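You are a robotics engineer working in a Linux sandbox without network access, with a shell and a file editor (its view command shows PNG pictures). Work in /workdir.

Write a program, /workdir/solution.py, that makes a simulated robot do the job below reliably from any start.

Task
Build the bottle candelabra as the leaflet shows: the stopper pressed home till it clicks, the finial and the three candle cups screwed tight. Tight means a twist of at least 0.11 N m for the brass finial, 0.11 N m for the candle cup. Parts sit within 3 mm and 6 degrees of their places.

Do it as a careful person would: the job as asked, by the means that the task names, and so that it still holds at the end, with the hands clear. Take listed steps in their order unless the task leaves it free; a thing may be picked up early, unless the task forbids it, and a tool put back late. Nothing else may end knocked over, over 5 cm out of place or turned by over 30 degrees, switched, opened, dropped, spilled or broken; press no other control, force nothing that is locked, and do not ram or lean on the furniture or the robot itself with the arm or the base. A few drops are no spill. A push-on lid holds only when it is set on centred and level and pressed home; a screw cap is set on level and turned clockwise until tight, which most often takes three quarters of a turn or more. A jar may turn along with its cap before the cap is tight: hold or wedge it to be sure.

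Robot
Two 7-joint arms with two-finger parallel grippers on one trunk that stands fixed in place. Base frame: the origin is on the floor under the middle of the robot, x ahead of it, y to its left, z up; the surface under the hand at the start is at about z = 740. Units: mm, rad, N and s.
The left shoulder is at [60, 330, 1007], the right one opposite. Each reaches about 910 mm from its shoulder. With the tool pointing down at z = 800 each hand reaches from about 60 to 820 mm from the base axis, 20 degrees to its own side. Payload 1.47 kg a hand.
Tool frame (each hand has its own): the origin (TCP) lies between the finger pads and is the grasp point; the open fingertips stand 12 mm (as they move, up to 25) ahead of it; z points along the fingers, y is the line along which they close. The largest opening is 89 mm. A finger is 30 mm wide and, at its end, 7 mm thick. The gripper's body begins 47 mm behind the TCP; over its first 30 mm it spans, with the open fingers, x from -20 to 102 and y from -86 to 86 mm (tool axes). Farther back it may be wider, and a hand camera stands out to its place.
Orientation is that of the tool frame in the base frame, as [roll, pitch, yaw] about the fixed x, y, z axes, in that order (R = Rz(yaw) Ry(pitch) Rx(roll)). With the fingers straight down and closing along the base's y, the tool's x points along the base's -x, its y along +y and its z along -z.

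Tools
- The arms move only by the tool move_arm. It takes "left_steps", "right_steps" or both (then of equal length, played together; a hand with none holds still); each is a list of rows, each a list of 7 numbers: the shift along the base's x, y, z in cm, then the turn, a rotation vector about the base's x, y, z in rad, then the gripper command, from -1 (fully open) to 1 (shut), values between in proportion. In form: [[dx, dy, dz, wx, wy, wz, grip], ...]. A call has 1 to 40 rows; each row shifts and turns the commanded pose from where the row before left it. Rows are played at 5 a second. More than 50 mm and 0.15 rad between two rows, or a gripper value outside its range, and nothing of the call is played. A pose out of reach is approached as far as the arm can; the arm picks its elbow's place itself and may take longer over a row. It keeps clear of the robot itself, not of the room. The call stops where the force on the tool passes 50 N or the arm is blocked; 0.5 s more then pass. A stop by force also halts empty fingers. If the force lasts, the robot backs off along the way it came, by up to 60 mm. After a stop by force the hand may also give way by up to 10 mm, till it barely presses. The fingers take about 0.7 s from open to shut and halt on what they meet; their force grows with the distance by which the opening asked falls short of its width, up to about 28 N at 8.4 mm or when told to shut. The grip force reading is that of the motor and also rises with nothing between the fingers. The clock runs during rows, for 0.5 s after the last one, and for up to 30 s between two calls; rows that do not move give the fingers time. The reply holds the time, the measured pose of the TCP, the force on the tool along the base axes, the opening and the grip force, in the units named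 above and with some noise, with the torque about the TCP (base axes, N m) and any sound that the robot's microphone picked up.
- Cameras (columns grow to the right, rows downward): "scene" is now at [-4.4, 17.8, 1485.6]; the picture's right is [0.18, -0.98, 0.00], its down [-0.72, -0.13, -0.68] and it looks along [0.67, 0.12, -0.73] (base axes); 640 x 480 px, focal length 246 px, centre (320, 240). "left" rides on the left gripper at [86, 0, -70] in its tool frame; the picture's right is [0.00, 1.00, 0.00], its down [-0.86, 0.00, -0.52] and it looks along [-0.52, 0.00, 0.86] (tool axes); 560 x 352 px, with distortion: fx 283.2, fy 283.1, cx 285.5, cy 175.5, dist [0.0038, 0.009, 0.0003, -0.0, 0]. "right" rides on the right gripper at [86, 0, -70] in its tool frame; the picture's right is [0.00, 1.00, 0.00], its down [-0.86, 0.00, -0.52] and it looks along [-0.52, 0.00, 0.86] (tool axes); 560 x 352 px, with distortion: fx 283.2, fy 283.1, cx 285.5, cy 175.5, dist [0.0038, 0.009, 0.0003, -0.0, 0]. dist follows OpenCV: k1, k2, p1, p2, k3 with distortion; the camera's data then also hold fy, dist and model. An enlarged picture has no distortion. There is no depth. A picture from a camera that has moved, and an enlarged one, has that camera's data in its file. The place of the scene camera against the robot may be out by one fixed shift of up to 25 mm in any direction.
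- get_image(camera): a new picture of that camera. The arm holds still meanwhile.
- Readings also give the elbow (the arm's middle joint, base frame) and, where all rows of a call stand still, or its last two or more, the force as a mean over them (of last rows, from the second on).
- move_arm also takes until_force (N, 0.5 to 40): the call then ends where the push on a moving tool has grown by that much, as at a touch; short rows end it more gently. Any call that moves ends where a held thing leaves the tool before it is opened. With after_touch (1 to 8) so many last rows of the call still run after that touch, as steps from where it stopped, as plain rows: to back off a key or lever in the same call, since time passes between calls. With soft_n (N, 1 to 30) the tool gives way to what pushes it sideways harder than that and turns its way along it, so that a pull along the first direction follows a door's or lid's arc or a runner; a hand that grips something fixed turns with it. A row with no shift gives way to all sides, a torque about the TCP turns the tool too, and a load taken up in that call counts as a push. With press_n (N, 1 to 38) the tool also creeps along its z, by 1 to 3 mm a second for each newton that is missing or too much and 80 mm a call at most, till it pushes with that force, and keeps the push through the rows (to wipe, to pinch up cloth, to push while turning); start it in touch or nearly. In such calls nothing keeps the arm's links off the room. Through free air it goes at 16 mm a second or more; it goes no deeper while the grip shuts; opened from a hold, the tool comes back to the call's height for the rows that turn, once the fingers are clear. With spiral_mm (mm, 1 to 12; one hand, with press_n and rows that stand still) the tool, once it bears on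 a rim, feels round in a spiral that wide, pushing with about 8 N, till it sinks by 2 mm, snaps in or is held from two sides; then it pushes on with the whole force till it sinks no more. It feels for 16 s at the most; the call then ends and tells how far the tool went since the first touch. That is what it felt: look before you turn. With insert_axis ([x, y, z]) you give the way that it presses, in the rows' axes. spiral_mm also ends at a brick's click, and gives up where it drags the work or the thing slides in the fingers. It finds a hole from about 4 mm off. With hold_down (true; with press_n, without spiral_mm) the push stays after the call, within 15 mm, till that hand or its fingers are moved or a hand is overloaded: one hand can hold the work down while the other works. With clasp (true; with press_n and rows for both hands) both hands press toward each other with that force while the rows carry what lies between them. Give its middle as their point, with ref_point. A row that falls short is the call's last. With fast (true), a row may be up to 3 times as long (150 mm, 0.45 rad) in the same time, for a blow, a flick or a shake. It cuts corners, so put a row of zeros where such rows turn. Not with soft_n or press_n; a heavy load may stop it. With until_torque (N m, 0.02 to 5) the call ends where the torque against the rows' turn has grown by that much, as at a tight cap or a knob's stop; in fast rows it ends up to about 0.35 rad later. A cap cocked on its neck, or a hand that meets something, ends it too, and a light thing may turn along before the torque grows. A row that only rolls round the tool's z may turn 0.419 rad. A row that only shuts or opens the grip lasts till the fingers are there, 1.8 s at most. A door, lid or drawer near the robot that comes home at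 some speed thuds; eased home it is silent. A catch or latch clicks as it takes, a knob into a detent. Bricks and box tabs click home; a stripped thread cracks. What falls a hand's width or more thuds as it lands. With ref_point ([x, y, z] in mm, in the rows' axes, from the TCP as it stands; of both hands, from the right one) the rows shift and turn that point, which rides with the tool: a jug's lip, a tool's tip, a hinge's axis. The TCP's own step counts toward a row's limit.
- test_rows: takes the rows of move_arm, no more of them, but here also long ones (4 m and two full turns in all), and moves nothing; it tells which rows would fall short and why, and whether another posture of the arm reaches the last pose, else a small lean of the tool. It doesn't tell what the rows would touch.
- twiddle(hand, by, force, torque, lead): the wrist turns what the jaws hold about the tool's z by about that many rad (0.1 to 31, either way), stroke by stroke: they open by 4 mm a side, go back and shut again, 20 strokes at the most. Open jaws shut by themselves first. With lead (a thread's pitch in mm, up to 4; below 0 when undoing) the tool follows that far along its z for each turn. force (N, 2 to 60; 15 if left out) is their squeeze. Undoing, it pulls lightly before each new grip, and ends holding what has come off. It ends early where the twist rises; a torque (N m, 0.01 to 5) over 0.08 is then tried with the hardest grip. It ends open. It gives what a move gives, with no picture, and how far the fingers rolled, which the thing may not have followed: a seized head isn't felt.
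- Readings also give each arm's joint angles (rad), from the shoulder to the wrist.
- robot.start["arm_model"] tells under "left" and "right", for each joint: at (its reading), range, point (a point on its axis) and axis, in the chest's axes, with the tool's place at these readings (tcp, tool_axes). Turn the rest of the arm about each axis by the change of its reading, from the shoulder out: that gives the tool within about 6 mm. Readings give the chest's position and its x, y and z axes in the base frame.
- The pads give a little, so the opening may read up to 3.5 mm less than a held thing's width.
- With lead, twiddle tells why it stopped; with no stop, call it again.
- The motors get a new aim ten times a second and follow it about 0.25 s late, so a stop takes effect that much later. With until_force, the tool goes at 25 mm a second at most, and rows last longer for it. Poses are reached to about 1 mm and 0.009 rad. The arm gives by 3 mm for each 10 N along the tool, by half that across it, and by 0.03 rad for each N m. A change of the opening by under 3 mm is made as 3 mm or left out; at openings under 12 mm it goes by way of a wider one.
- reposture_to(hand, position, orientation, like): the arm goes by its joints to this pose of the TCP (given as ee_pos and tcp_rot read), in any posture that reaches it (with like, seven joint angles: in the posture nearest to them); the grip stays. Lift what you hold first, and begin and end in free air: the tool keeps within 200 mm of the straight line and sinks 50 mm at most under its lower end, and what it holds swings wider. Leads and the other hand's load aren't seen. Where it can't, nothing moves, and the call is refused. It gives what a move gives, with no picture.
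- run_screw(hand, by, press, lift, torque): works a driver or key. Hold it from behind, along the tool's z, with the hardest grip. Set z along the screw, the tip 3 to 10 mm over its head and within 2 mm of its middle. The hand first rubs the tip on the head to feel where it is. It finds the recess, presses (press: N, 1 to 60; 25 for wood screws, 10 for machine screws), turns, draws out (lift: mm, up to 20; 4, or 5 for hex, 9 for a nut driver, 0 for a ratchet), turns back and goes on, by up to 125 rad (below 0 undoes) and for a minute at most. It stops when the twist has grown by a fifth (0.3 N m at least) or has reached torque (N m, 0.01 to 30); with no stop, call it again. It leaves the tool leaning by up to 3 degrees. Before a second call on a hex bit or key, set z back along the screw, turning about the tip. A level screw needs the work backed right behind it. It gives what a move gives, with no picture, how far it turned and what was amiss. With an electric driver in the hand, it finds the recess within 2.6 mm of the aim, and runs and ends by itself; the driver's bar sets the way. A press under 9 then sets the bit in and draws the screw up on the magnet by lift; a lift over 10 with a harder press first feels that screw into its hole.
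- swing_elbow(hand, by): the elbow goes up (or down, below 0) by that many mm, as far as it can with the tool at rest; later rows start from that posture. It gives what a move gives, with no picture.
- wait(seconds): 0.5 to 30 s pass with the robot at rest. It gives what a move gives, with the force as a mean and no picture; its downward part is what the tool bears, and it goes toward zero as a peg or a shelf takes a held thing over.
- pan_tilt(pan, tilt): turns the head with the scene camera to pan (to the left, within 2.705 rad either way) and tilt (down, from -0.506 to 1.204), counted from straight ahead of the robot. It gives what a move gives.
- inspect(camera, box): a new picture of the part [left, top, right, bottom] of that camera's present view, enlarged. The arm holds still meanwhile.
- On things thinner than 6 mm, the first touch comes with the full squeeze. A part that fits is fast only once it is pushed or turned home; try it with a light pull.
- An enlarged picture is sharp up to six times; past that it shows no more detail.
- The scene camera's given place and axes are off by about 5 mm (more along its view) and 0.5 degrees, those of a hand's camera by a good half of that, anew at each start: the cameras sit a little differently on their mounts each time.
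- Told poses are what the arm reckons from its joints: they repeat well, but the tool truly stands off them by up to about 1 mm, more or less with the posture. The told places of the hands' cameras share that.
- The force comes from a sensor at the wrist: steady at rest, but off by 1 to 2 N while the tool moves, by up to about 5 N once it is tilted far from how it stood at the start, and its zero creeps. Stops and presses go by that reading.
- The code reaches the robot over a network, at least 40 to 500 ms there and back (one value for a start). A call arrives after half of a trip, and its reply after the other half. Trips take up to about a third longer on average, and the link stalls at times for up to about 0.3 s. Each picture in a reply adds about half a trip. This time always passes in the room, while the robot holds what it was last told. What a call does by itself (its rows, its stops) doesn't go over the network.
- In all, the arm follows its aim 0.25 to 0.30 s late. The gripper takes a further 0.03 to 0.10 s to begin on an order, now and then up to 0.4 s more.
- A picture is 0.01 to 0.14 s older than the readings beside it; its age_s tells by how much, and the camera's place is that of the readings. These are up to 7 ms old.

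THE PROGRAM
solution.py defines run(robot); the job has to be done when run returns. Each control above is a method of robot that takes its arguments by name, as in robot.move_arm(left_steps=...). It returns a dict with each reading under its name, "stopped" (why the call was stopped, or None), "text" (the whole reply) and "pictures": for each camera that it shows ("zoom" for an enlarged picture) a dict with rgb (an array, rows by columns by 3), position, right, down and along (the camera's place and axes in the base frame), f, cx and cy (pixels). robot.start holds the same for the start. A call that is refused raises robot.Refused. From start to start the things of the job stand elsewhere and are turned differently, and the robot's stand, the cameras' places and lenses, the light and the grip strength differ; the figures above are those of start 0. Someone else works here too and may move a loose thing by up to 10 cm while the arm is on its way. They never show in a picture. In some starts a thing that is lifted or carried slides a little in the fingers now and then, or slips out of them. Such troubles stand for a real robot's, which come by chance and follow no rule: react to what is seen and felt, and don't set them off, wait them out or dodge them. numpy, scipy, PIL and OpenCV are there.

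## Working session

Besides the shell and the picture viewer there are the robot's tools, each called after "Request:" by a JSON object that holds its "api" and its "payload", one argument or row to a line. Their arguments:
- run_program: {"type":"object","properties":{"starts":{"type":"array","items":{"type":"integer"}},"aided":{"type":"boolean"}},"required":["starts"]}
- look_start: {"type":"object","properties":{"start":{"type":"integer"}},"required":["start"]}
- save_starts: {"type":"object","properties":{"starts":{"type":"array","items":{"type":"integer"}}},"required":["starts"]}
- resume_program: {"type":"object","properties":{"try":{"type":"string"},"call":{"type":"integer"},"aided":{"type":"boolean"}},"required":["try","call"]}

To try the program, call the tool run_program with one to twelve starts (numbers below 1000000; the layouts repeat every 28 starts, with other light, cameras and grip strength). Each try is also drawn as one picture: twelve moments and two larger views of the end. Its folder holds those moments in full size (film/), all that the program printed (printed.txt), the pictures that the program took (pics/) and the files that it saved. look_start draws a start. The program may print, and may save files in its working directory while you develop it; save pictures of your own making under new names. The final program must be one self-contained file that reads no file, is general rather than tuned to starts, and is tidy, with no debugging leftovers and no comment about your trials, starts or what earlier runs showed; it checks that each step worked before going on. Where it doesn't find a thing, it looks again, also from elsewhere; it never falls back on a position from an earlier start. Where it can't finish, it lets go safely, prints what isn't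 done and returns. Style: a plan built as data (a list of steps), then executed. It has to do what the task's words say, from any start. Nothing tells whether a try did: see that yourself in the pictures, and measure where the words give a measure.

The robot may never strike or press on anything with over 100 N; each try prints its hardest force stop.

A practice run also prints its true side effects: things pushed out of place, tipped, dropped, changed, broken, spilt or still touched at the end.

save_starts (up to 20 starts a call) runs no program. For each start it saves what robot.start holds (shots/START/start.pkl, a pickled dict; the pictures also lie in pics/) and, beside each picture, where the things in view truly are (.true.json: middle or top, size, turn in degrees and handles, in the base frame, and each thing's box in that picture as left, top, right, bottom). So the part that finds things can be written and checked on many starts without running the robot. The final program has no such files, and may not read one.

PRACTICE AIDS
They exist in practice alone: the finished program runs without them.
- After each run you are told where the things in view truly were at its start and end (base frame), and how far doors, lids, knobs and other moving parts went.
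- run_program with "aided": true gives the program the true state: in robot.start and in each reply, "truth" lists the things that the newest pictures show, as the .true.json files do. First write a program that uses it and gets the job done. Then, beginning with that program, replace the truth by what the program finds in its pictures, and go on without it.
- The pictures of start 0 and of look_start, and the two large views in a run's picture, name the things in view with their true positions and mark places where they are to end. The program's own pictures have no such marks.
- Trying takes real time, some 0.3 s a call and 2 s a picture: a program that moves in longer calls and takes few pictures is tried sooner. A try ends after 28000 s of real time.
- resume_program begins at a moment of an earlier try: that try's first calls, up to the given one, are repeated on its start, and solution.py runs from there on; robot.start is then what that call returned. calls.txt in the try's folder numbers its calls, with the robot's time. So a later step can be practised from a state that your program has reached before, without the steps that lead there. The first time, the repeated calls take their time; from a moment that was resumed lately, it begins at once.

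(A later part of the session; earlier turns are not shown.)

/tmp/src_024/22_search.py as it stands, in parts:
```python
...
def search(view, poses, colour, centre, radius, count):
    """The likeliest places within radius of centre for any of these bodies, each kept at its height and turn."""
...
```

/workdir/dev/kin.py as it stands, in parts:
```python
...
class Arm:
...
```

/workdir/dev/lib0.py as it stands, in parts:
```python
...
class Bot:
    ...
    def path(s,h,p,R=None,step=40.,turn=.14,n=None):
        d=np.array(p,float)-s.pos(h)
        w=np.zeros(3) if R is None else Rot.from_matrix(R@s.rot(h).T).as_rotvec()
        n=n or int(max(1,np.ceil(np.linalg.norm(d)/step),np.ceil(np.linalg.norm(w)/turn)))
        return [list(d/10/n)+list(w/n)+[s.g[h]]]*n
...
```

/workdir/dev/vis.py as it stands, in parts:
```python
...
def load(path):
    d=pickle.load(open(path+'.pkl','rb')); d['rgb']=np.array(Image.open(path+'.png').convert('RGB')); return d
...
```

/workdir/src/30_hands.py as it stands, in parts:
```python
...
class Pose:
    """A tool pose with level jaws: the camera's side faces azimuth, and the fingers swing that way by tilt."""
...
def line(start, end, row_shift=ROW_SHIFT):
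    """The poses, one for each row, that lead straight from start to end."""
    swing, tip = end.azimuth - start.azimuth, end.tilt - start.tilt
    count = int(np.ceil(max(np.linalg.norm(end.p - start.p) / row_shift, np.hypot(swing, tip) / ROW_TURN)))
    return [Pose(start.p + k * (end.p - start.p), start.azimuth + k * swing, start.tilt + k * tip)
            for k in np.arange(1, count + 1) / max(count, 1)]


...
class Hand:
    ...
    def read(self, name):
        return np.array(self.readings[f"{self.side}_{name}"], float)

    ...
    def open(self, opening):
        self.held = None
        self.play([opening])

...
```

```bash
cd /workdir && python3 - <<'E'
import re
for s in (1,7):
    print('== start',s)
    last={}
    for l in open(f'runs/028_start{s}/log.txt'):
        if l.startswith('=='): print(l.strip()); continue
        m=re.match(r'#(\d+) \[(\d+)\] (\w+) ([lr])\w*\d* .*?p=\[(.*?)\].*?E=\[(.*?)\] q=\[(.*?)\]',l)
        if m and m[3] in ('travel','reposture_to'):
            az=re.search(r'az=(\S+) t=(\S+)',l)
            print(' ',m[1],m[3][:4],m[4],' '.join(f'{float(x):.0f}' for x in m[5].split()),az and az[1].split('/')[1],'E',m[6],'q',m[7])
E
```

```text
== start 1
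== 0 calibrate the hand cameras and raise the elbows (call 0, t 0)
  3 repo l 420 440 1040 None E -137 338 1230 q -0.05 -0.89 -0.34 2.81 -0.04 0.49 -0.33
  6 repo r 420 -340 1040 None E -149 -316 1218 q -0.06 -0.96 0.03 2.88 0.10 0.49 -0.11
== 1 find the foot and the parts (call 6, t 9)
  7 trav l 485 229 1030 0 E -62 303 1277 q -0.07 -0.60 0.35 2.70 -0.01 0.30 0.31
  8 trav r 486 -129 1030 0 E -48 -263 1276 q -0.26 -0.56 0.76 2.55 0.04 0.36 0.51
== 2 set the bottle into the foot (call 14, t 13)
  15 trav r 420 -340 1040 0 E -149 -318 1219 q -0.05 -0.96 0.02 2.88 0.08 0.49 -0.09
  16 trav l 718 213 956 -47 E 298 293 1182 q 0.14 0.76 0.07 0.97 -0.05 1.40 -0.62
  24 trav l 674 98 952 -59 E 277 262 1199 q 0.27 0.69 0.15 1.11 -0.09 1.34 -0.63
== 3 set the stopper into the bottle (call 34, t 68)
  35 trav l 580 209 850 -80 E 208 311 1265 q 0.06 0.35 0.18 1.95 -0.09 0.84 -1.11
  41 trav l 668 99 971 -60 E 274 262 1202 q 0.27 0.68 0.16 1.07 -0.10 1.40 -0.63
== 4 press the stopper home (call 51, t 91)
  52 trav l 684 71 955 -60 E 293 245 1171 q 0.32 0.81 0.15 0.90 -0.11 1.43 -0.60
== 5 set the bracket on the stopper (call 65, t 106)
  66 trav l 627 343 829 -60 E 242 343 1242 q -0.09 0.48 0.08 1.81 -0.05 0.85 -1.04
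  75 trav l 651 127 977 -60 E 251 281 1230 q 0.20 0.55 0.18 1.27 -0.08 1.33 -0.67
== 6 start the finial on its thread (call 85, t 133)
  86 trav l 574 138 827 33 E 216 264 1251 q 0.42 0.43 -0.07 1.90 0.04 0.81 0.90
  95 trav l 668 98 984 -60 E 277 258 1198 q 0.29 0.70 0.15 1.00 -0.11 1.46 -0.62
  96 trav r 559 72 849 -0 E -17 -43 992 q -1.14 -1.56 1.90 2.07 0.57 -0.09 1.14
== 7 screw the finial tight (call 117, t 181)
== 8 square the bracket for the pans (call 138, t 315)
  141 trav r 420 -340 1040 0 E -149 -316 1218 q -0.06 -0.96 0.03 2.89 0.10 0.48 -0.10
  142 trav l 629 95 1090 -22 E 108 310 1300 q 0.19 -0.00 0.20 2.02 0.00 0.39 0.01
== 9 set pan 1 on its stud (call 143, t 325)
  144 trav l 420 440 1040 0 E -133 325 1233 q -0.10 -0.88 -0.28 2.82 0.05 0.48 -0.39
  145 trav r 576 -67 829 42 E 243 -343 1242 q 2.88 -0.52 -2.40 2.35 0.14 -0.31 -0.60
  147 trav r 419 -340 1040 0 E -150 -309 1217 q -0.09 -0.96 0.06 2.89 0.15 0.48 -0.13
  148 trav r 727 17 1033 60 E 247 -245 1223 q 0.45 0.58 -0.09 1.30 0.71 0.76 -1.05
  150 trav l 486 231 1030 0 E -64 294 1275 q -0.12 -0.61 0.40 2.70 0.08 0.30 0.24
  151 trav r 485 -130 1030 0 E 7 -368 1297 q 0.58 -0.40 -0.06 2.50 -0.82 0.52 1.15
  156 trav l 420 440 1040 0 E -133 327 1233 q -0.09 -0.87 -0.29 2.82 0.04 0.48 -0.38
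  157 trav r 551 -40 833 31 E 218 -289 1256 q 0.16 0.41 0.28 2.03 -2.45 0.02 2.30
  159 trav r 574 -143 829 50 E 259 -421 1209 q -0.62 0.70 0.88 1.89 -3.02 -0.24 2.15
  168 trav r 725 54 1002 30 E 298 -316 1185 q -0.12 0.82 0.93 1.38 -1.04 0.61 0.57
== 10 set pan 2 on its stud (call 176, t 400)
  177 trav r 571 -220 828 12 E 189 -251 1264 q -2.37 -0.38 2.44 2.54 -0.52 -0.52 0.55
  186 trav r 622 112 1000 38 E 163 -192 1250 q -2.08 -0.45 2.71 1.71 0.46 0.32 -0.32
== 11 set pan 3 on its stud (call 196, t 429)
  197 trav r 419 -341 1039 0 E -108 -533 1145 q -2.38 1.23 2.47 2.80 -1.10 0.89 0.73
  198 repo r 420 -340 1040 None E -149 -319 1218 q -0.05 -0.96 0.02 2.88 0.08 0.49 -0.09
  199 trav l 602 -13 823 13 E 291 252 1178 q 0.23 0.80 0.48 1.39 -0.39 1.05 1.00
  208 trav l 577 -142 800 -2 E 296 174 1101 q 0.49 1.09 0.52 0.94 -0.49 1.21 0.88
  211 trav l 420 440 1040 0 E -134 327 1233 q -0.09 -0.88 -0.29 2.81 0.05 0.49 -0.41
  212 trav r 574 -144 828 20 E 205 -292 1264 q 0.18 0.35 0.22 2.49 0.20 -0.44 -0.20
  218 trav r 618 -9 1001 30 E 145 -264 1285 q 0.78 0.20 -0.26 2.04 0.16 0.18 -0.12
== 12 start cup 1 on its thread (call 228, t 491)
  229 trav r 645 -77 841 54 E 245 -300 1238 q 0.06 0.51 0.37 1.95 1.20 0.23 -1.72
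  238 trav r 742 38 1012 65 E 282 -258 1191 q 0.27 0.73 0.21 1.14 0.50 0.78 -1.02
  239 trav l 559 72 849 -0 E 291 214 1154 q 0.37 0.90 0.49 2.20 0.72 -1.47 -0.36
== 13 screw cup 1 tight (call 262, t 538)
== 14 start cup 2 on its thread (call 306, t 675)
  309 trav l 419 440 1038 0 E -135 330 1232 q -0.08 -0.88 -0.31 2.82 0.01 0.48 -0.38
  310 trav r 643 -144 841 3 E 193 -196 1237 q 0.97 0.54 -0.72 2.22 -0.34 -0.22 0.77
  319 trav r 639 98 1013 73 E 223 -240 1239 q 0.48 0.50 0.07 1.47 0.68 0.72 -1.16
  320 trav l 558 71 847 -0 E 300 222 1146 q 0.32 0.93 0.55 2.19 0.71 -1.50 -0.41
== 15 screw cup 2 tight (call 338, t 727)
== 16 start cup 3 on its thread (call 373, t 849)
  376 trav l 419 440 1040 0 E -141 345 1226 q -0.02 -0.91 -0.37 2.82 -0.10 0.48 -0.29
  377 trav r 642 -214 842 11 E 230 -325 1252 q -0.11 0.44 0.45 2.27 0.65 -0.35 -0.68
  386 trav r 634 -25 1012 65 E 170 -260 1275 q 0.72 0.28 -0.38 1.79 0.94 0.74 -1.35
  387 trav l 558 71 849 -0 E 303 226 1144 q 0.30 0.94 0.57 2.19 0.69 -1.52 -0.41
== 17 screw cup 3 tight (call 409, t 901)
== 18 square the bracket for the candles (call 448, t 1032)
  451 trav l 419 441 1040 0 E -139 345 1228 q -0.02 -0.90 -0.37 2.81 -0.08 0.49 -0.30
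  452 trav r 633 37 1090 33 E 153 -265 1282 q 0.65 0.21 -0.09 1.75 0.04 0.45 -0.03
  454 trav l 559 76 848 -3 E 299 228 1152 q 0.30 0.91 0.53 2.23 0.65 -1.49 -0.37
  464 trav l 420 440 1041 0 E -137 342 1230 q -0.03 -0.89 -0.35 2.81 -0.07 0.49 -0.31
  465 trav r 635 37 1090 33 E 154 -264 1282 q 0.65 0.22 -0.09 1.74 0.04 0.45 -0.03
== 19 stand candle 1 in its cup (call 466, t 1062)
  467 trav r 725 -83 862 66 E 288 -306 1197 q 0.04 0.71 0.26 1.56 0.81 0.57 -1.56
  473 trav r 727 52 1060 30 E 221 -212 1227 q 0.69 0.56 -0.23 1.33 0.22 0.53 -0.12
== 20 stand candle 2 in its cup (call 483, t 1090)
  484 trav r 720 -143 861 -14 E 213 -160 1197 q 1.00 0.74 -0.76 1.86 -0.07 0.12 0.85
  493 trav r 622 109 1060 38 E 165 -222 1264 q 0.88 0.36 -0.25 1.64 0.17 0.43 -0.11
== 21 stand candle 3 in its cup (call 500, t 1118)
  501 trav r 720 -210 862 10 E 248 -282 1233 q 0.25 0.53 0.02 1.98 0.57 -0.12 -0.51
  507 trav r 618 -10 1060 30 E 127 -275 1292 q 0.94 0.13 -0.43 1.96 0.14 0.34 -0.10
== 22 check the candelabra and go clear (call 514, t 1142)
  515 trav r 705 40 1101 30 E 194 -219 1248 q 0.80 0.46 -0.36 1.41 0.27 0.58 -0.16
  517 trav r 602 95 1101 38 E 142 -242 1279 q 0.96 0.24 -0.32 1.70 0.15 0.48 -0.09
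  519 trav r 597 -23 1101 30 E 105 -305 1300 q 0.91 -0.00 -0.39 1.99 0.01 0.42 -0.01
  521 trav r 420 -340 1040 0 E -143 -427 1203 q 0.35 -1.02 -0.40 2.85 -0.64 0.59 0.42
== start 7
== 0 calibrate the hand cameras and raise the elbows (call 0, t 0)
  3 repo l 420 440 1040 None E -136 339 1230 q -0.04 -0.89 -0.34 2.81 -0.05 0.48 -0.33
  6 repo r 420 -340 1040 None E -149 -316 1219 q -0.06 -0.96 0.03 2.88 0.10 0.48 -0.10
== 1 find the foot and the parts (call 6, t 12)
  7 trav l 485 231 1030 0 E -63 305 1277 q -0.06 -0.60 0.34 2.70 -0.01 0.30 0.30
  8 trav r 484 -130 1030 0 E -50 -264 1276 q -0.25 -0.56 0.75 2.55 0.04 0.36 0.51
  15 trav l 420 440 1040 0 E -137 338 1230 q -0.05 -0.89 -0.34 2.82 -0.05 0.48 -0.33
  16 trav r 515 -235 834 12 E 153 -255 1280 q -2.09 -0.29 2.18 2.75 -0.46 -0.58 0.47
== 2 set the bottle into the foot (call 17, t 56)
  18 trav r 419 -340 1040 0 E -0 -483 1255 q -2.10 0.73 2.61 2.47 2.17 -0.85 -2.14
  19 repo r 419 -340 1040 None E -150 -315 1218 q -0.07 -0.96 0.04 2.88 0.10 0.49 -0.10
  20 trav l 710 211 956 -47 E 286 266 1190 q 0.34 0.74 -0.28 1.04 0.19 1.38 -0.73
  29 trav l 670 97 952 -60 E 262 232 1203 q 0.51 0.68 -0.23 1.14 0.16 1.33 -0.75
== 3 set the stopper into the bottle (call 39, t 103)
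  40 trav l 576 204 849 -66 E 198 273 1264 q 0.48 0.35 -0.27 1.96 0.13 0.85 -1.00
  49 trav l 669 99 971 -60 E 262 235 1204 q 0.49 0.67 -0.21 1.10 0.13 1.38 -0.74
== 4 press the stopper home (call 57, t 135)
  58 trav l 684 71 956 -60 E 287 223 1167 q 0.48 0.83 -0.18 0.87 0.14 1.45 -0.70
== 5 set the bracket on the stopper (call 74, t 161)
  75 trav l 629 344 830 -60 E 244 301 1239 q 0.24 0.50 -0.30 1.80 0.19 0.87 -1.20
  83 trav l 651 127 979 -60 E 241 249 1229 q 0.48 0.56 -0.23 1.26 0.14 1.33 -0.79
== 6 start the finial on its thread (call 93, t 199)
  94 trav l 571 134 827 -58 E 210 248 1250 q 0.57 0.44 -0.22 1.89 0.13 0.83 -0.73
  103 trav l 668 99 982 -60 E 267 234 1198 q 0.48 0.70 -0.21 1.02 0.13 1.45 -0.74
  104 trav r 560 71 848 -0 E -15 -42 996 q -1.15 -1.55 1.92 2.07 0.59 -0.10 1.10
== 7 screw the finial tight (call 125, t 261)
== 8 square the bracket for the pans (call 149, t 410)
  152 trav r 419 -340 1040 0 E -151 -314 1217 q -0.07 -0.96 0.04 2.89 0.11 0.48 -0.11
  153 trav l 627 93 1090 -23 E 107 311 1300 q 0.68 -0.01 -0.28 2.02 -0.00 0.39 0.01
== 9 set pan 1 on its stud (call 154, t 422)
  155 trav l 420 440 1040 0 E -147 386 1213 q 0.14 -0.95 -0.54 2.81 -0.39 0.52 -0.08
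  156 trav r 573 -68 829 42 E 241 -343 1243 q 2.88 -0.52 -2.40 2.37 0.14 -0.32 -0.60
  165 trav r 725 52 1001 30 E 294 -312 1190 q 3.05 -0.79 -2.27 1.39 -0.99 0.57 0.55
== 10 set pan 2 on its stud (call 173, t 461)
  174 trav r 572 -145 831 20 E 226 -456 1220 q 2.26 -0.69 -1.99 2.27 -2.12 0.41 1.60
  183 trav r 620 110 1000 38 E 282 -336 1205 q 2.90 -0.76 -1.97 1.65 -1.23 0.61 0.73
== 11 set pan 3 on its stud (call 193, t 500)
  194 trav r 572 -222 828 12 E 194 -476 1229 q 2.06 -0.65 -1.96 2.33 -2.18 0.38 1.68
  201 trav r 618 -10 1000 30 E 237 -409 1233 q 2.45 -0.66 -1.77 1.94 -1.26 0.56 0.82
== 12 start cup 1 on its thread (call 211, t 533)
  212 trav r 644 -79 841 53 E 289 -484 1118 q 2.38 -1.11 -1.97 1.94 -1.36 0.34 0.17
  221 trav r 741 36 1013 65 E 339 -347 1109 q 2.90 -1.19 -1.73 1.09 -0.91 0.94 -0.38
  222 trav l 559 71 849 -0 E 304 228 1143 q 0.28 0.94 0.58 2.18 0.69 -1.52 -0.43
== 13 screw cup 1 tight (call 241, t 590)
  251 trav r 549 -179 1023 0 E 121 -550 1198 q 1.62 -0.93 -1.22 2.37 -1.28 0.66 0.59
  252 trav r 544 -179 1024 0 E 117 -551 1198 q 1.61 -0.93 -1.20 2.38 -1.28 0.67 0.60
  253 trav r 538 -185 1024 0 E 107 -552 1199 q 1.57 -0.93 -1.18 2.41 -1.29 0.67 0.62
  254 trav r 754 64 1000 65 E 346 -312 1087 q 3.02 -1.27 -1.70 0.93 -0.99 0.96 -0.40
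  263 trav r 421 -340 1040 0 E -87 -560 1126 q 0.88 -1.29 -0.71 2.77 -1.16 1.01 0.78
  264 repo r 420 -340 1040 None E -149 -315 1219 q -0.06 -0.96 0.03 2.88 0.11 0.48 -0.11
  267 trav l 418 441 1041 0 E -138 342 1229 q -0.03 -0.90 -0.36 2.81 -0.08 0.50 -0.31
  268 trav r 754 63 1000 65 E 290 -221 1162 q 0.46 0.84 -0.09 0.96 0.71 0.87 -1.05
  269 trav l 558 72 850 -0 E 305 230 1144 q 0.27 0.94 0.60 2.19 0.69 -1.52 -0.44
== 14 start cup 2 on its thread (call 314, t 819)
  317 trav l 485 230 1030 0 E 44 324 1304 q 0.26 -0.22 0.20 2.17 2.63 -0.56 -2.33
  318 trav r 485 -131 1029 0 E 76 -459 1275 q 1.41 -0.57 -0.76 2.45 -1.20 0.83 1.36
  323 trav l 420 440 1040 0 E -39 474 1248 q 0.77 -0.75 -0.70 2.35 2.39 -0.74 -2.70
  324 repo l 420 439 1040 None E -137 338 1230 q -0.05 -0.89 -0.34 2.81 -0.04 0.49 -0.33
  325 trav r 642 -146 841 2 E 197 -197 1236 q 0.97 0.56 -0.80 2.16 -0.81 -0.22 1.21
  332 trav r 638 97 1012 73 E 234 -261 1238 q 0.29 0.51 0.32 1.49 0.51 0.67 -1.07
  333 trav l 560 73 850 -0 E 301 226 1147 q 0.30 0.93 0.56 2.19 0.70 -1.51 -0.42
== 15 screw cup 2 tight (call 354, t 911)
== 16 start cup 3 on its thread (call 392, t 1055)
  395 trav l 420 439 1039 0 E -140 351 1226 q 0.01 -0.90 -0.40 2.82 -0.13 0.48 -0.27
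  396 trav r 643 -216 841 11 E 225 -316 1254 q 0.00 0.42 0.27 2.31 0.34 -0.33 -0.36
  405 trav r 632 -27 1013 65 E 170 -270 1277 q 0.61 0.26 -0.25 1.80 0.88 0.71 -1.33
  406 trav l 559 72 849 -0 E 304 227 1143 q 0.29 0.94 0.57 2.19 0.69 -1.52 -0.42
== 17 screw cup 3 tight (call 429, t 1126)
== 18 square the bracket for the candles (call 466, t 1270)
  469 trav l 420 440 1041 0 E -140 350 1226 q 0.00 -0.90 -0.39 2.81 -0.13 0.49 -0.27
  470 trav r 632 36 1090 33 E 152 -267 1283 q 0.63 0.21 -0.06 1.76 0.04 0.43 -0.03
== 19 stand candle 1 in its cup (call 471, t 1280)
  472 trav r 722 -85 862 66 E 287 -309 1198 q 0.03 0.70 0.28 1.57 0.81 0.58 -1.57
  481 trav r 725 52 1061 30 E 221 -213 1229 q 0.69 0.56 -0.23 1.34 0.21 0.54 -0.12
== 20 stand candle 2 in its cup (call 491, t 1320)
  492 trav r 719 -144 862 -14 E 213 -163 1200 q 0.99 0.73 -0.76 1.86 -0.11 0.14 0.87
  501 trav r 620 110 1060 38 E 165 -224 1265 q 0.88 0.35 -0.24 1.65 0.16 0.43 -0.10
== 21 stand candle 3 in its cup (call 510, t 1358)
  511 trav r 719 -211 862 10 E 247 -282 1233 q 0.25 0.53 0.02 1.98 0.57 -0.11 -0.51
  517 trav r 617 -11 1060 30 E 127 -278 1292 q 0.89 0.12 -0.38 1.97 0.10 0.34 -0.08
== 22 check the candelabra and go clear (call 526, t 1393)
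  527 trav r 704 38 1101 30 E 193 -219 1249 q 0.80 0.45 -0.36 1.41 0.27 0.58 -0.16
  529 trav r 601 95 1101 38 E 141 -242 1280 q 0.97 0.24 -0.33 1.70 0.14 0.48 -0.08
  531 trav r 595 -23 1101 30 E 104 -306 1300 q 0.93 -0.01 -0.40 2.00 -0.02 0.42 0.02
  533 trav r 420 -340 1039 0 E -142 -429 1202 q 0.36 -1.02 -0.41 2.85 -0.65 0.59 0.43
```

```bash
cd /workdir && python3 - <<'E'
import pickle,numpy as np
np.set_printoptions(precision=2,suppress=True,linewidth=200)
st=pickle.load(open('shots/1/start.pkl','rb'))
for h in ('left','right'):
    m=st['arm_model'][h]
    for k,v in m.items(): print(h,k,np.array(v).tolist() if k!='x' else v)
E
cat dev/mock1.py
```

```text
left at [0.67823, -0.26965, -0.25482, 2.19562, -0.07173, 1.20882, -2.68292]
left range [[-3.05433, 3.05433], [-2.02458, 2.05949], [-3.05433, 3.05433], [-0.05236, 3.15905], [-3.05433, 3.05433], [-1.65806, 3.10669], [-3.05433, 3.05433]]
left point [[60.0, 330.0, 0.0], [60.0, 330.0, 0.0], [-0.8, 379.0, 282.4], [45.6, 358.6, 295.9], [360.0, 209.9, 246.8], [360.0, 209.9, 246.8], [428.1, 176.3, 149.7]]
left axis [[0.0, 0.0, -1.0], [0.6274, 0.7787, 0.0], [0.2075, -0.1671, -0.9639], [0.418, 0.906, -0.0671], [-0.8387, 0.4132, 0.3547], [0.4419, 0.8971, -0.0001], [0.0005, -0.0001, 1.0]]
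left slides [False, False, False, False, False, False, False]
left tcp [428.0, 176.3, -0.1]
left tool_axes [[-1.0, -0.0009, 0.0005], [-0.0009, 1.0, 0.0001], [-0.0005, 0.0001, -1.0]]
right at [1.36083, -0.63705, -0.74787, 2.03296, -0.41085, 1.59925, -2.42863]
right range [[-3.05433, 3.05433], [-2.02458, 2.05949], [-3.05433, 3.05433], [-0.05236, 3.15905], [-3.05433, 3.05433], [-1.65806, 3.10669], [-3.05433, 3.05433]]
right point [[60.0, -330.0, 0.0], [60.0, -330.0, 0.0], [23.7, -500.4, 235.5], [65.1, -477.6, 258.4], [344.2, -280.9, 340.2], [344.2, -280.9, 340.2], [401.9, -230.9, 243.4]]
right axis [[0.0, 0.0, 1.0], [-0.978, 0.2084, 0.0], [-0.124, -0.5817, 0.8039], [-0.603, 0.6875, 0.4045], [0.7606, 0.6484, 0.0318], [-0.6489, 0.7609, 0.0058], [-0.0013, 0.0066, -1.0]]
right slides [False, False, False, False, False, False, False]
right tcp [401.7, -229.9, 93.6]
right tool_axes [[-1.0, 0.0069, 0.0013], [0.0069, 1.0, 0.0066], [-0.0013, 0.0066, -1.0]]
"""Dry run of the logic: perfect fits, a crude contact model."""
import pickle,json,sys,os,numpy as np
from scipy.spatial.transform import Rotation as Rot
os.makedirs('/tmp/mock',exist_ok=True); os.chdir('/tmp/mock')
G={'__name__':'sol'}; import types; m=types.ModuleType('sol'); sys.modules['sol']=m; G=m.__dict__
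exec(compile(open('/workdir/solution.py').read(),'solution.py','exec'),G)
import traceback
class M:
    class Refused(Exception): pass
    def __init__(s):
        s.start=pickle.load(open('/workdir/shots/1/start.pkl','rb')); s.st=dict(s.start); s.worst=0; s.turned=0
    def move_arm(s,**k):
        s.st=dict(s.st,stopped=None,text=''); names=[f.name for f in traceback.extract_stack()]
        for h in('left','right'):
            rows=k.get(h+'_steps') or []; assert len(rows)<=40
            for r in rows:
                assert np.linalg.norm(r[:3])<=5.0001 and np.linalg.norm(r[3:6])<=.15 and abs(r[6])<=1,r
                s.st[h+'_ee_pos']=p=np.array(s.st[h+'_ee_pos'])+10*np.array(r[:3]); R=Rot.from_rotvec(r[3:6])*Rot.from_euler('xyz',s.st[h+'_tcp_rot'])
                s.st[h+'_tcp_rot']=R.as_euler('xyz'); d=np.linalg.norm(p-247*R.as_matrix()[:,2]-G['SHOULDERS'][h])
                if d>715: print('REACH',h,p.round(),round(d),names[-4:])
                f=[f for f in traceback.walk_stack(sys._getframe()) if 'kind' in f[0].f_locals or f[0].f_code.co_name=='steady']
                w=58 if f and f[0][0].f_code.co_name=='steady' else f[0][0].f_locals['kind'].width if f else 20
                s.st[h+'_width']=(1-r[6])*44.5 if r[6]<1 else w; s.st['time']+=.2 if any(r[:6]) else .5
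                if 'screw_tight' in names and r[6]==1 and r[5]<0: s.turned-=np.degrees(r[5])
            if not rows: continue
            if 'set_on' in names: s.turned=0
            s.st[h+'_ft_force']=[0,0,-3 if 'thread_catches' in names and rows[0][2]>0.05 else 3 if 'thread_catches' in names else 0]
            s.st[h+'_torque']=[0,0,.2*(s.turned>2100 and rows[-1][6]==1 and 'tighten' in names)]
            if s.turned>2100 and k.get('until_torque'): s.st['stopped']='torque'
            if 'press_home' in names: s.st['text']='heard: snap'
        s.st['time']+=.8
        return s.st
    def reposture_to(s,hand,position,orientation,like):
        s.st=dict(s.st); s.st[hand+'_ee_pos']=position; s.st[hand+'_tcp_rot']=orientation; s.st[hand+'_joint angles']=like; return s.st
    def get_image(s,camera): return dict(s.st,pictures=s.start['pictures'])
    def inspect(s,camera,box):
        assert 0<=box[0]<box[2]<=560.001 and 0<=box[1]<box[3]<=352.001,box
        return dict(s.st,pictures={'zoom':s.start['pictures'][camera]})
B=G['Body']; Z=748.6
home={G['FOOT']:[(685,70,Z)],G['BOTTLE']:[(710,210,Z)],G['STOPPER']:[(575,205,751)],G['FINIAL']:[(570,135,Z)],G['BRACKET']:[(645,315,757)],
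 G['PAN']:[(575,y,Z) for y in(-65,-143,-221)],G['CUP']:[(647,y,Z) for y in(-75,-145,-215)],G['CANDLE']:[(725,y,Z) for y in(-80,-145,-210)]}
G['Bench'].sightings=lambda s,views,shape,fallen=False:[B(shape,np.array(p,float),match=.9) for p in home[shape][3-s.wanted(shape) if len(home[shape])>1 else 0:]]
G['best_fit']=G['fit']=lambda view,body,*a,**k:G['replace'](body,match=.9)
if 'DEV' in G: G['DEV']['save']=False
r=M(); G['run'](r); print('time',r.st['time'])
```

```bash
cd /workdir && ls runs/028_start1 | head; head -c 1500 runs/028_start1/calls.txt; ls; sed -n '/^== 13/,/^== 14/p' runs/028_start1/log.txt | cut -c1-230 | tail -32
```

```text
L
calls.txt
film
film.png
log.txt
pics
printed.txt
solution.py
1 0.9 s move_arm
2 0.9 s inspect
3 4.5 s reposture_to
4 5.3 s move_arm
5 5.4 s inspect
6 9.0 s reposture_to
7 11.0 s move_arm
8 13.1 s move_arm
9 13.2 s inspect
10 13.3 s inspect
11 13.6 s get_image
12 13.7 s inspect
13 13.9 s inspect
14 14.1 s get_image
15 42.8 s move_arm
16 46.4 s move_arm
17 46.4 s inspect
18 48.4 s move_arm
19 49.2 s move_arm
20 50.0 s move_arm
21 52.8 s move_arm
22 52.9 s inspect
23 54.3 s move_arm
24 56.6 s move_arm
25 56.7 s inspect
26 57.3 s inspect
27 58.7 s move_arm
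28 59.5 s move_arm
29 60.4 s move_arm
30 61.2 s move_arm
31 62.0 s move_arm
32 66.6 s move_arm
33 67.6 s move_arm
34 67.7 s inspect
35 71.9 s move_arm
36 72.0 s inspect
37 73.3 s move_arm
38 75.9 s move_arm
39 76.0 s inspect
40 77.9 s move_arm
41 80.5 s move_arm
42 80.5 s inspect
43 80.7 s inspect
44 82.8 s move_arm
45 83.7 s move_arm
46 84.6 s move_arm
47 85.4 s move_arm
48 86.2 s move_arm
49 90.0 s move_arm
50 91.0 s move_arm
51 91.1 s inspect
52 92.5 s move_arm
53 92.6 s inspect
54 94.6 s move_arm
55 95.4 s move_arm
56 96.2 s move_arm
57 97.2 s move_arm
58 98.2 s move_arm
59 99.2 s move_arm
60 100.3 s move_arm
61 101.3 s move_arm
62 102.3 s move_arm
63 103.3 s move_arm
64 104.3 s move_arm
65 105.7 s move_arm
66 110.6 s move_arm
67 110.6 s inspect
68 111.7 s move_arm
69 112.5 s move_arm
70 113.3 s move_arm
71 114.2 s move_arm
72 117.0 s move_arm
73 117.0 s inspect
74 118.9 s move_arm
75 121.9 s move_arm
76 121.9 s inspect
77 122.9 s inspect
78 124.1 s move_arm
79 124.9 s move_arm
80 12dev
pics
runs
shots
show_truth.py
solution.py
src
start0
#276 [581] screw_tight r13 p=[757.8 64.5 998.6] e=[0.3 0.1 0.4] az=69.8/70 t=41.5 F=[-0.9 0.5 0.3] T=[-0.09 -0.11 -0.12] w=26.1   || E=[311 -240 1140] q=[0.30 0.94 0.21 0.82 0.43 0.93 -1.01]
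#277 [584] screw_tight r11 p=[754.1 70.6 999.3] e=[-0.1 0.4 1.3] az=-10.5/-10 t=41.8 F=[-0.2 0.1 1.1] T=[0.01 -0.01 -0.04] w=26.1   || E=[245 -131 1128] q=[0.95 1.02 -0.73 0.85 0.10 0.88 0.82]
#278 [588] screw_tight r13 p=[757.7 64.0 998.6] e=[0.2 -0.4 0.6] az=69.7/70 t=41.8 F=[-1.1 0.1 0.9] T=[-0.07 -0.09 -0.13] w=25.4   || E=[310 -241 1141] q=[0.30 0.93 0.22 0.83 0.43 0.92 -1.01]
#279 [591] screw_tight r11 p=[754.6 70.3 999.4] e=[0.4 0.1 1.6] az=-10.4/-10 t=41.7 F=[-0.9 -0.2 3.0] T=[-0.06 -0.01 0.00] w=25.4   || E=[246 -131 1128] q=[0.95 1.02 -0.73 0.84 0.10 0.88 0.82]
#280 [596] screw_tight r13 p=[757.8 64.4 999.2] e=[0.3 0.0 1.4] az=69.6/70 t=41.7 F=[-0.5 0.4 0.9] T=[-0.05 -0.07 -0.08] w=25.7   || E=[310 -240 1141] q=[0.30 0.93 0.22 0.83 0.43 0.92 -1.01]
#281 [598] screw_tight r11 p=[754.6 70.0 999.6] e=[0.4 -0.2 2.0] az=-10.3/-10 t=41.7 F=[-0.3 -0.2 2.1] T=[-0.01 -0.17 0.01] w=25.7   || E=[246 -132 1129] q=[0.95 1.01 -0.73 0.85 0.10 0.88 0.82]
#282 [602] screw_tight r13 p=[758.2 64.1 998.1] e=[0.7 -0.3 0.5] az=69.6/70 t=41.9 F=[-0.8 0.3 0.1] T=[-0.09 -0.12 -0.09] w=26.1   || E=[310 -242 1142] q=[0.29 0.93 0.24 0.84 0.42 0.91 -1.01]
#283 [606] screw_tight r11 p=[754.5 70.4 998.7] e=[0.3 0.2 1.3] az=-10.4/-10 t=41.7 F=[0.2 -0.2 1.7] T=[-0.05 -0.16 -0.02] w=26.1   || E=[246 -132 1128] q=[0.94 1.01 -0.72 0.84 0.08 0.88 0.82]
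#284 [610] screw_tight r13 p=[758.1 64.8 997.6] e=[0.6 0.4 0.2] az=70.0/70 t=41.7 F=[-0.9 0.3 0.4] T=[-0.12 -0.12 -0.11] w=25.4   || E=[312 -241 1138] q=[0.29 0.94 0.24 0.82 0.41 0.92 -1.01]
#285 [613] screw_tight r11 p=[755.0 70.1 998.2] e=[0.8 -0.1 1.1] az=-10.5/-10 t=41.5 F=[-1.0 0.1 0.4] T=[0.00 -0.06 -0.02] w=25.4   || E=[247 -132 1128] q=[0.94 1.01 -0.71 0.84 0.09 0.88 0.83]
#286 [617] screw_tight r13 p=[758.0 65.0 997.4] e=[0.5 0.6 0.3] az=69.7/70 t=41.8 F=[-0.9 1.0 0.4] T=[-0.11 -0.09 -0.12] w=25.7   || E=[311 -241 1140] q=[0.29 0.93 0.24 0.83 0.41 0.91 -1.00]
#287 [621] screw_tight r11 p=[754.5 70.2 998.1] e=[0.3 -0.0 1.2] az=-10.4/-10 t=41.7 F=[0.1 0.2 0.3] T=[0.01 -0.14 -0.04] w=25.7   || E=[246 -132 1129] q=[0.95 1.01 -0.72 0.85 0.08 0.87 0.83]
#288 [625] screw_tight r13 p=[758.3 64.4 997.1] e=[0.8 0.0 0.2] az=69.9/70 t=41.5 F=[-0.9 0.4 0.3] T=[-0.13 -0.10 -0.11] w=26.1   || E=[312 -241 1137] q=[0.29 0.95 0.25 0.81 0.40 0.93 -1.00]
#289 [628] screw_tight r11 p=[754.7 70.0 997.7] e=[0.5 -0.2 1.0] az=-10.4/-10 t=41.5 F=[-1.0 -0.1 0.5] T=[-0.05 -0.05 -0.04] w=26.1   || E=[247 -133 1128] q=[0.94 1.01 -0.71 0.84 0.08 0.88 0.83]
#290 [632] screw_tight r13 p=[757.9 64.3 997.8] e=[0.4 -0.1 1.1] az=69.6/70 t=41.9 F=[-0.9 0.5 0.8] T=[-0.15 -0.10 -0.12] w=25.4   || E=[311 -243 1141] q=[0.28 0.93 0.26 0.84 0.40 0.90 -1.00]
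#291 [635] screw_tight r11 p=[754.1 69.9 998.3] e=[-0.1 -0.3 1.8] az=-10.5/-10 t=41.8 F=[-0.2 -0.5 2.8] T=[-0.10 -0.12 -0.02] w=25.4   || E=[246 -132 1130] q=[0.94 1.01 -0.71 0.85 0.07 0.87 0.83]
#292 [640] screw_tight r13 p=[757.9 64.7 997.2] e=[0.4 0.3 0.7] az=69.7/70 t=41.8 F=[-1.0 0.5 -0.6] T=[-0.13 -0.14 -0.10] w=25.7   || E=[311 -243 1142] q=[0.28 0.93 0.26 0.84 0.40 0.90 -1.00]
#293 [643] screw_tight r11 p=[754.4 70.7 997.7] e=[0.2 0.5 1.5] az=-10.4/-10 t=41.7 F=[-1.4 0.3 -2.2] T=[0.04 0.08 -0.07] w=25.7   || E=[246 -132 1129] q=[0.94 1.01 -0.70 0.85 0.07 0.87 0.83]
#294 [647] screw_tight r13 p=[757.9 64.4 998.4] e=[0.4 0.0 2.2] az=69.6/70 t=41.8 F=[-0.6 0.9 0.6] T=[-0.07 -0.07 -0.11] w=26.1   || E=[312 -243 1140] q=[0.28 0.94 0.27 0.83 0.39 0.91 -1.00]
#295 [650] screw_tight r11 p=[754.8 70.0 998.8] e=[0.6 -0.2 2.8] az=-10.3/-10 t=41.7 F=[0.1 0.0 2.6] T=[-0.07 0.05 -0.03] w=26.1   || E=[247 -133 1130] q=[0.94 1.01 -0.70 0.85 0.06 0.87 0.83]
#296 [655] screw_tight r13 p=[758.0 64.5 998.2] e=[0.5 0.1 2.2] az=69.9/70 t=41.6 F=[-0.5 0.3 2.3] T=[-0.10 -0.06 -0.12] w=25.7   || E=[313 -243 1138] q=[0.28 0.94 0.27 0.81 0.38 0.92 -0.99]
#297 [658] screw_tight r11 p=[754.8 69.5 998.6] e=[0.6 -0.7 2.8] az=-10.5/-10 t=41.8 F=[0.3 -0.1 4.2] T=[-0.14 0.07 -0.04] w=25.7   || E=[246 -133 1130] q=[0.94 1.00 -0.69 0.85 0.06 0.87 0.84]
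#298 [662] screw_tight r13 p=[757.7 64.0 996.1] e=[0.2 -0.4 0.3] az=69.7/70 t=41.6 F=[-0.4 0.5 0.9] T=[-0.16 -0.06 -0.09] w=25.7   || E=[312 -244 1141] q=[0.28 0.93 0.27 0.84 0.38 0.90 -0.99]
#299 [665] screw_tight r11 p=[754.6 68.6 997.1] e=[0.4 -1.6 1.5] az=0.5/-10 t=41.6 F=[-1.0 0.5 1.4] T=[-0.06 -0.11 -0.16] w=25.4 row 10 (right hand): the torque grew by the amount asked; the commanded pose is  || E=[236 -143 1158]
#300 [669] screw_tight r11 p=[758.0 64.5 995.7] e=[0.5 0.1 0.1] az=70.1/70 t=41.7 F=[-1.1 0.5 0.3] T=[-0.13 -0.08 -0.10] w=25.7   || E=[314 -247 1138] q=[0.26 0.95 0.33 0.83 0.33 0.90 -0.98]
#301 [670] tighten r1 p=[757.4 64.4 995.7] e=[0.2 -0.1 0.1] az=66.3/66 t=41.8 F=[-0.5 0.0 0.4] T=[-0.15 -0.08 0.05] w=25.7   || E=[307 -248 1152] q=[0.26 0.89 0.31 0.93 0.34 0.82 -0.94]
#302 [671] tighten r1 p=[757.3 64.6 995.7] e=[0.4 -0.1 0.1] az=62.3/62 t=41.8 F=[-0.7 -0.1 0.6] T=[-0.18 -0.10 0.02] w=25.7   || E=[300 -247 1162] q=[0.28 0.85 0.28 1.01 0.34 0.74 -0.87]
#303 [672] tighten r1 p=[756.9 64.7 995.9] e=[0.4 -0.1 0.3] az=58.3/58 t=42.0 F=[-0.4 0.2 0.4] T=[-0.06 -0.10 0.02] w=25.4   || E=[293 -244 1171] q=[0.30 0.81 0.25 1.07 0.33 0.67 -0.80]
#304 [673] tighten r1 p=[756.4 64.8 995.9] e=[0.2 -0.3 0.3] az=54.6/54 t=42.1 F=[0.1 -0.2 2.4] T=[-0.14 -0.10 0.10] w=25.4   || E=[288 -241 1177] q=[0.33 0.79 0.22 1.12 0.33 0.62 -0.73]
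#305 [674] tighten r1 p=[756.3 65.0 995.0] e=[0.1 -0.1 -0.6] az=54.1/54 t=42.0 F=[-0.9 0.7 0.4] T=[-0.13 -0.07 -0.14] w=37.4   || E=[287 -240 1178] q=[0.33 0.79 0.21 1.13 0.33 0.61 -0.72]
#306 [675] screw_tight r4 p=[754.7 66.9 995.5] e=[-0.1 0.2 -0.1] az=30.3/30 t=41.9 F=[-1.2 0.4 0.6] T=[-0.08 -0.08 -0.11] w=37.4   || E=[256 -202 1191] q=[0.61 0.73 -0.13 1.25 0.19 0.44 -0.12]
== 14 start cup 2 on its thread (call 306, t 675)
```

```bash
cd /workdir && cat > dev/ikem.py <<'E'
import numpy as np
from scipy.spatial.transform import Rotation as Rot
from kin import Arm
def fkj(a,q):
    R=np.eye(3); t=np.zeros(3); P=[];A=[]
    for i in range(7):
        P.append(R@a.P[i]+t); A.append(R@a.A[i])
        Ri=Rot.from_rotvec(a.A[i]*(q[i]-a.q0[i])).as_matrix()
        t=t+R@(a.P[i]-Ri@a.P[i]); R=R@Ri
    p=R@a.tcp+t; P=np.array(P);A=np.array(A)
    return p,R@a.R0,np.r_[np.cross(A,p-P).T/1000,A.T],P
def step(a,q,p,R,lam=0.02,its=6):
    for _ in range(its):
        pp,RR,J,_P=fkj(a,q); e=np.r_[(p-pp)/1000,Rot.from_matrix(R@RR.T).as_rotvec()]
        if np.linalg.norm(e)<2e-4: break
        q=np.clip(q+J.T@np.linalg.solve(J@J.T+lam**2*np.eye(6),e),a.rng[:,0],a.rng[:,1])
    return q
E
cat > /tmp/k2.py <<'E'
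import sys; sys.path.insert(0,'/workdir/dev')
from ikem import *
exec(open('/workdir/dev/vis.py').read())
st=pickle.load(open('/workdir/shots/1/start.pkl','rb')); a=Arm(st['arm_model']['right'])
def go(q,poses,lam):
    q=np.array(q)
    for A,B in zip(poses,poses[1:]):
        for P in line(A,B,20): q=step(a,q,P.p,P.R,lam)
    return q
P=lambda x,y,z,az,t=42:Pose(np.array([x,y,z],float),az,t)
for lam in (0.005,0.02,0.05):
    print(lam)
    print(go([-0.06,-0.96,0.03,2.88,0.10,0.49,-0.11],[P(420,-340,1040,0),P(486,-129,1030,0)],lam),'want -0.26 -0.56 0.76 2.55 0.04 0.36 0.51')
    print(go([-0.06,-0.96,0.03,2.88,0.10,0.49,-0.11],[P(420,-340,1040,0),P(576,-67,829,42)],lam),'want 2.88 -0.52 -2.40 2.35 0.14 -0.31 -0.60')
    print(go([-0.06,-0.96,0.03,2.88,0.10,0.49,-0.11],[P(420,-340,1040,0),P(559,72,849,0,75)],lam),'want -1.14 -1.56 1.90 2.07 0.57 -0.09 1.14')
    print(go([-0.09,-0.96,0.06,2.89,0.15,0.48,-0.13],[P(420,-340,1040,0),P(727,17,1033,60)],lam),'want 0.45 0.58 -0.09 1.30 0.71 0.76 -1.05')
    print(go([0.30,0.94,0.21,0.82,0.43,0.93,-1.01],[P(757.8,64.5,998.6,70),P(754.1,70.6,999.3,-10)],lam),'want 0.95 1.02 -0.73 0.85 0.10 0.88 0.82')
E
python3 /tmp/k2.py
```

```text
0.005
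[-0.27 -0.56  0.77  2.55  0.05  0.36  0.51] want -0.26 -0.56 0.76 2.55 0.04 0.36 0.51
[ 2.88 -0.52 -2.42  2.36  0.11 -0.3  -0.57] want 2.88 -0.52 -2.40 2.35 0.14 -0.31 -0.60
[-1.14 -1.56  1.91  2.07  0.6  -0.1   1.1 ] want -1.14 -1.56 1.90 2.07 0.57 -0.09 1.14
[ 0.46  0.59 -0.11  1.29  0.72  0.77 -1.06] want 0.45 0.58 -0.09 1.30 0.71 0.76 -1.05
[ 0.96  1.02 -0.76  0.86  0.12  0.87  0.8 ] want 0.95 1.02 -0.73 0.85 0.10 0.88 0.82
0.02
[-0.27 -0.56  0.77  2.55  0.05  0.36  0.51] want -0.26 -0.56 0.76 2.55 0.04 0.36 0.51
[ 2.87 -0.52 -2.4   2.35  0.15 -0.3  -0.61] want 2.88 -0.52 -2.40 2.35 0.14 -0.31 -0.60
[-1.14 -1.56  1.91  2.07  0.6  -0.1   1.1 ] want -1.14 -1.56 1.90 2.07 0.57 -0.09 1.14
[ 0.46  0.59 -0.1   1.29  0.72  0.77 -1.06] want 0.45 0.58 -0.09 1.30 0.71 0.76 -1.05
[ 0.96  1.02 -0.76  0.86  0.12  0.87  0.8 ] want 0.95 1.02 -0.73 0.85 0.10 0.88 0.82
0.05
[-0.27 -0.56  0.77  2.55  0.05  0.36  0.51] want -0.26 -0.56 0.76 2.55 0.04 0.36 0.51
[ 2.87 -0.52 -2.39  2.35  0.17 -0.3  -0.63] want 2.88 -0.52 -2.40 2.35 0.14 -0.31 -0.60
[-1.14 -1.56  1.91  2.07  0.6  -0.1   1.1 ] want -1.14 -1.56 1.90 2.07 0.57 -0.09 1.14
[ 0.46  0.59 -0.1   1.3   0.71  0.77 -1.06] want 0.45 0.58 -0.09 1.30 0.71 0.76 -1.05
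[ 0.96  1.02 -0.76  0.86  0.12  0.87  0.8 ] want 0.95 1.02 -0.73 0.85 0.10 0.88 0.82
```

```bash
cd /workdir && python3 - <<'E'
import re,glob
for s in (1,7,9,10):
    print('== start',s); row=[]
    for l in open(f'runs/028_start{s}/log.txt'):
        if l.startswith('=='):
            if row: print('  ',' '.join(row)[:900]); row=[]
            continue
        m=re.match(r'#(\d+) \[(\d+)\] (screw_tight|tighten) \w+ .*az=(\S+)/(\S+) .*T=\[(.*?)\] w=(\S+)',l)
        if m:
            tz=float(m[6].split()[2])
            if m[3]=='tighten': row.append(f"t{tz*100:.0f}"+('o' if float(m[7])>30 else ''))
            else: row.append(f"{float(m[4]):.0f}{'!' if 'torque grew' in l else ''}:{tz*100:.0f}")
E
```

```text
== start 1
   118:1 -177:2 118:0 -178:1 118:2 -178:0 118:2 -177:2 118:2 -178:0 118:1 -177:-1 118:2 16!:-12 118:3 t17 t23 t0o -60:1
   70:-10 -10:-2 70:-9 -10:-3 70:-11 -10:-1 69:-11 -10:-2 70:-10 -10:-2 70:-12 -10:-4 70:-13 -10:0 70:-8 -10:1 70:-9 -10:-2 70:-11 -10:-2 70:-12 -10:-4 70:-11 -10:-4 70:-12 -10:-2 70:-10 -10:-7 70:-11 -10:-3 70:-12 -10:-4 70:-9 0!:-16 70:-10 t5 t2 t2 t10 t-14o 30:-11
   93:-6 -17:-1 93:-6 -17:-2 93:-8 -17:-2 93:-7 -17:2 93:-6 -17:-5 93:-7 -17:0 93:-7 -17:-3 93:-7 -17:-1 93:-6 -17:-3 93:-7 -17:-6 93:-6 -17:-1 93:-7 -17:1 93:-5 65!:-31 94:-7 t16 t-9o 38:-11
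   85:-11 -25:1 85:-10 -25:1 85:-11 -25:1 85:-8 -25:1 85:-8 -25:-3 85:-8 -25:2 85:-8 -25:3 85:-10 -25:0 85:-6 -25:2 85:-7 -25:2 85:-7 -25:3 85:-8 -25:3 85:-7 67!:-17 85:-8 t3 t6 t10 t7 t19 t-9o 30:-8
== start 7
   117:1 -178:2 117:0 -178:0 117:1 -178:1 117:0 -178:2 117:1 -178:2 117:2 -178:-2 117:2 6!:-7 118:3 t19 t26 t1o -60:2
   69:3 14:-3 72:3 70:1 15:-4 72:3 70:6 -10:-3 70:4 -10:0 70:2 -10:2 70:3 -10:1 70:8 -11:2 70:3 -10:1 70:2 -10:0 70:1 -11:-1 70:4 -10:2 70:4 -10:1 70:3 -10:2 70:7 -10:0 70:3 -11:0 70:7 -10:-1 70:5 -11:1 70:7 -4!:-9 70:4 t20 t15 t23 t2o 30:-1
   93:8 -17:5 93:6 -17:4 93:7 -17:3 93:5 -17:0 93:5 -17:4 93:4 -17:2 93:7 -17:3 93:4 -17:-1 93:6 -17:3 93:6 -17:1 93:6 -17:2 93:6 -17:0 93:4 63!:-14 94:9 t20 t26 t24 t35 t4o 38:1
   85:6 -25:7 85:5 -25:8 85:5 -25:9 85:6 -25:8 85:5 -25:9 85:6 -25:9 85:6 -25:10 85:5 -25:8 85:4 -25:6 85:6 -25:10 85:7 -25:8 85:8 -25:4 85:8 67!:-10 85:8 t18 t19 t32 t8o 30:-1
== start 9
   117:1 -178:1 117:1 -178:-1 117:-1 -178:-2 117:2 -178:0 117:1 -178:-1 117:1 -178:-1 117:2 19!:-9 118:2 t12 t7 t-4 t15 t22 t0o -60:0
   69:-6 15:-10 72:-5 70:-5 -10!:1 70:-7 t-9 t-10 t-11 t-15 t-14 t-15 t-20 t-16 t-18 t-17 t-13 t-14 t-14o 70:-7 -10:2 70:-6 -10!:1 70:-9 t-12 t-10 t-13 t-16 t-14 t-14 t-19 t-16 t-18 t-19 t-13 t-13 t-15o 70:-3 -10:0 70:-5 -10:3 70:-4 -5!:1 70:-6 t-7 t-8 t-11 t-14 t-17 t-19 t-17 t-16 t-20 t-17 t-12 t-18 t-14o 70:-5 -7!:-2 70:-3 t-6 t-17 t-11 t-14 t-16 t-21 t-21 t-17 t-15 t-19 t-18 t-16 t-17o 70:-4 -10:-3 70:-5 -10!:1 70:-7 t-14 t-13 t-10 t-13 t-16 t-20 t-14 t-14 t-15 t-17 t-16 t-10 t-14o 70:-6 -10!:2 70:-5 t-9 t-11 t-16 t-15 t-16 t-15 t-17 t-16 t-17 t-13 t-18 t-18 t-16o 70:-7 -10!:2 70:-5 t-8 t-9 t-10 t-18 t-12 t-16 t-17 t-17 t-17 t-12 t-17 t-14 t-13o 70:-3 -10:0 70:-4 20!:-28 71:-5 t24 t-10o 30:-20
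   93:9 -16!:-1 93:12 t8 t4 t5 t-1 t-3 t-6 t-8 t-10 t-9 t-13 t-14 t-15 t-17o 93:12 -17!:2 93:14 t10 t7 t7 t3 t-1 t-6 t-6 t-7 t-8 t-14 t-11 t-13 t-14o 93:9 -15!:2 93:11 t5 t1 t2 t-4 t-4 t-8 t-10 t-8 t-11 t-15 t-16 t-16 t-17o 94:10 -16!:4 93:11 t7 t5 t-1 t-5 t-4 t-4 t-7 t-9 t-14 t-15 t-22 t-22 t-21o 93:8 -14!:0 93:11 t7 t4 t2 t-1 t-4 t-9 t-8 t-14 t-15 t-17 t-16 t-19 t-20o 93:11 -16!:0 93:9 t6 t1 t0 t-3 t-3 t-9 t-9 t-15 t-11 t-16 t-16 t-16 t-20o 93:13 -16!:1 93:9 t5 t3 t2 t-1 t-8 t-9 t-11 t-15 t-15 t-17 t-16 t-21 t-19o 93:9 -17!:0 93:11 t5 t4 t0 t-5 t-2 t-8 t-11 t-13 t-15 t-13 t-13 t-20 t-20o 93:12 2!:-28 94:12 t21 t9 t21 t17 t18 t26 t31 t19 t24 t30 t22 t17 t-17o 38:-18
   85:5 -19!:3 85:7 t5 t2 t-2 t-7 t-8 t-11 t-13 t-17 t-17 t-15 t-19 t-18 t-21o 85:3 -24!:3 85:4 t2 t-1 t-1 t-11 t-5 t-11 t-14 t-14 t-18 t-19 t-21 t-20 t-20o 85:8 -19!:2 85:7 t3 t1 t-5 t-3 t-7 t-9 t-12 t-13 t-17 t-17 t-18 t-20 t-20o 85:2 -18!:-1 85:4 t1 t-1 t-1 t-6 t-8 t-11 t-9 t-13 t-17 t-19 t-16 t-12 t-13o 85:6 -12!:-5 85:9 t5 t2 t-2 t-6 t-10 t-9 t-11 t-11 t-17 t-18 t-17 t-17 t-15o 85:10 -13!:-1 85:8 t5 t2 t-2 t-3 t-8 t-8 t-11 t-13 t-15 t-16 t-18 t-16 t-17o 85:9 -23!:6 85:10 t5 t-1 t-5 t-3 t-8 t-9 t-8 t-12 t-17 t-18 t-17 t-18 t-17o 85:6 -20!:-2 85:9 t4 t0 t-4 t0 t-7 t-6 t-10 t-12 t-14 t-17 t-17 t-18 t-18o 85:5 -13!:-3 85:7 t7 t5 t2 t-1 t1 t0 t1 t2 t4 t13 t21 t10 t-16o 30:-17
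== start 10
   117:1 -178:1 117:2 -178:0 117:2 -178:0 117:1 -178:-1 117:1 -178:1 117:0 -178:0 117:1 20!:-13 118:2 t7 t9 t14 t18 t24 t0o -60:-1
   70:1 15:-5 72:1 70:0 -10:4 70:2 -10:3 70:2 -10:2 70:3 -10:2 70:3 -10:4 70:2 -10:4 70:1 -10:1 70:0 -10:3 70:3 -10:2 70:2 -10:-1 70:3 -10:0 70:2 -10:3 70:1 -10:1 70:1 -10:4 70:0 -10:4 70:2 -10:4 70:3 17!:-18 70:3 t22 t2o 30:-4
   93:10 -17!:1 93:9 t7 t6 t8 t6 t3 t3 t1 t3 t0 t0 t-2 t0 t-2o 93:10 -17:1 93:9 -17:0 93:9 -17:0 93:7 -17:-1 93:8 -17:0 94:6 -17:-1 93:6 -17:0 93:7 -17!:1 93:7 t7 t7 t4 t4 t2 t3 t2 t0 t1 t-1 t-5 t0 t-3o 93:7 -17:6 93:7 -17!:2 94:8 t6 t5 t2 t6 t0 t5 t3 t7 t7 t4 t13 t12 t-4o 38:-4
   85:8 -25!:4 85:8 t4 t6 t5 t5 t3 t2 t1 t0 t-2 t-3 t-2 t-3 t-1o 85:6 -17!:-3 85:9 t6 t8 t5 t3 t1 t0 t3 t-1 t1 t-2 t-2 t-2 t-1o 85:8 -25:6 85:8 -21!:1 85:7 t7 t4 t4 t4 t1 t1 t-1 t0 t-2 t-1 t-4 t-2 t0o 85:7 -24!:3 85:8 t6 t5 t3 t2 t4 t-2 t1 t0 t-1 t-2 t-3 t-4 t-4o 85:6 -25:2 85:5 -25:2 85:6 -25!:5 85:7 t6 t-1 t4 t4 t3 t1 t-2 t-2 t-2 t-1 t-2 t-3 t-2o 85:6 -25!:4 85:8 t6 t3 t2 t1 t3 t1 t2 t-1 t-2 t-1 t-2 t-3 t-1o 85:7 7!:-22 85:11 t30 t36 t3o 30:-2
```

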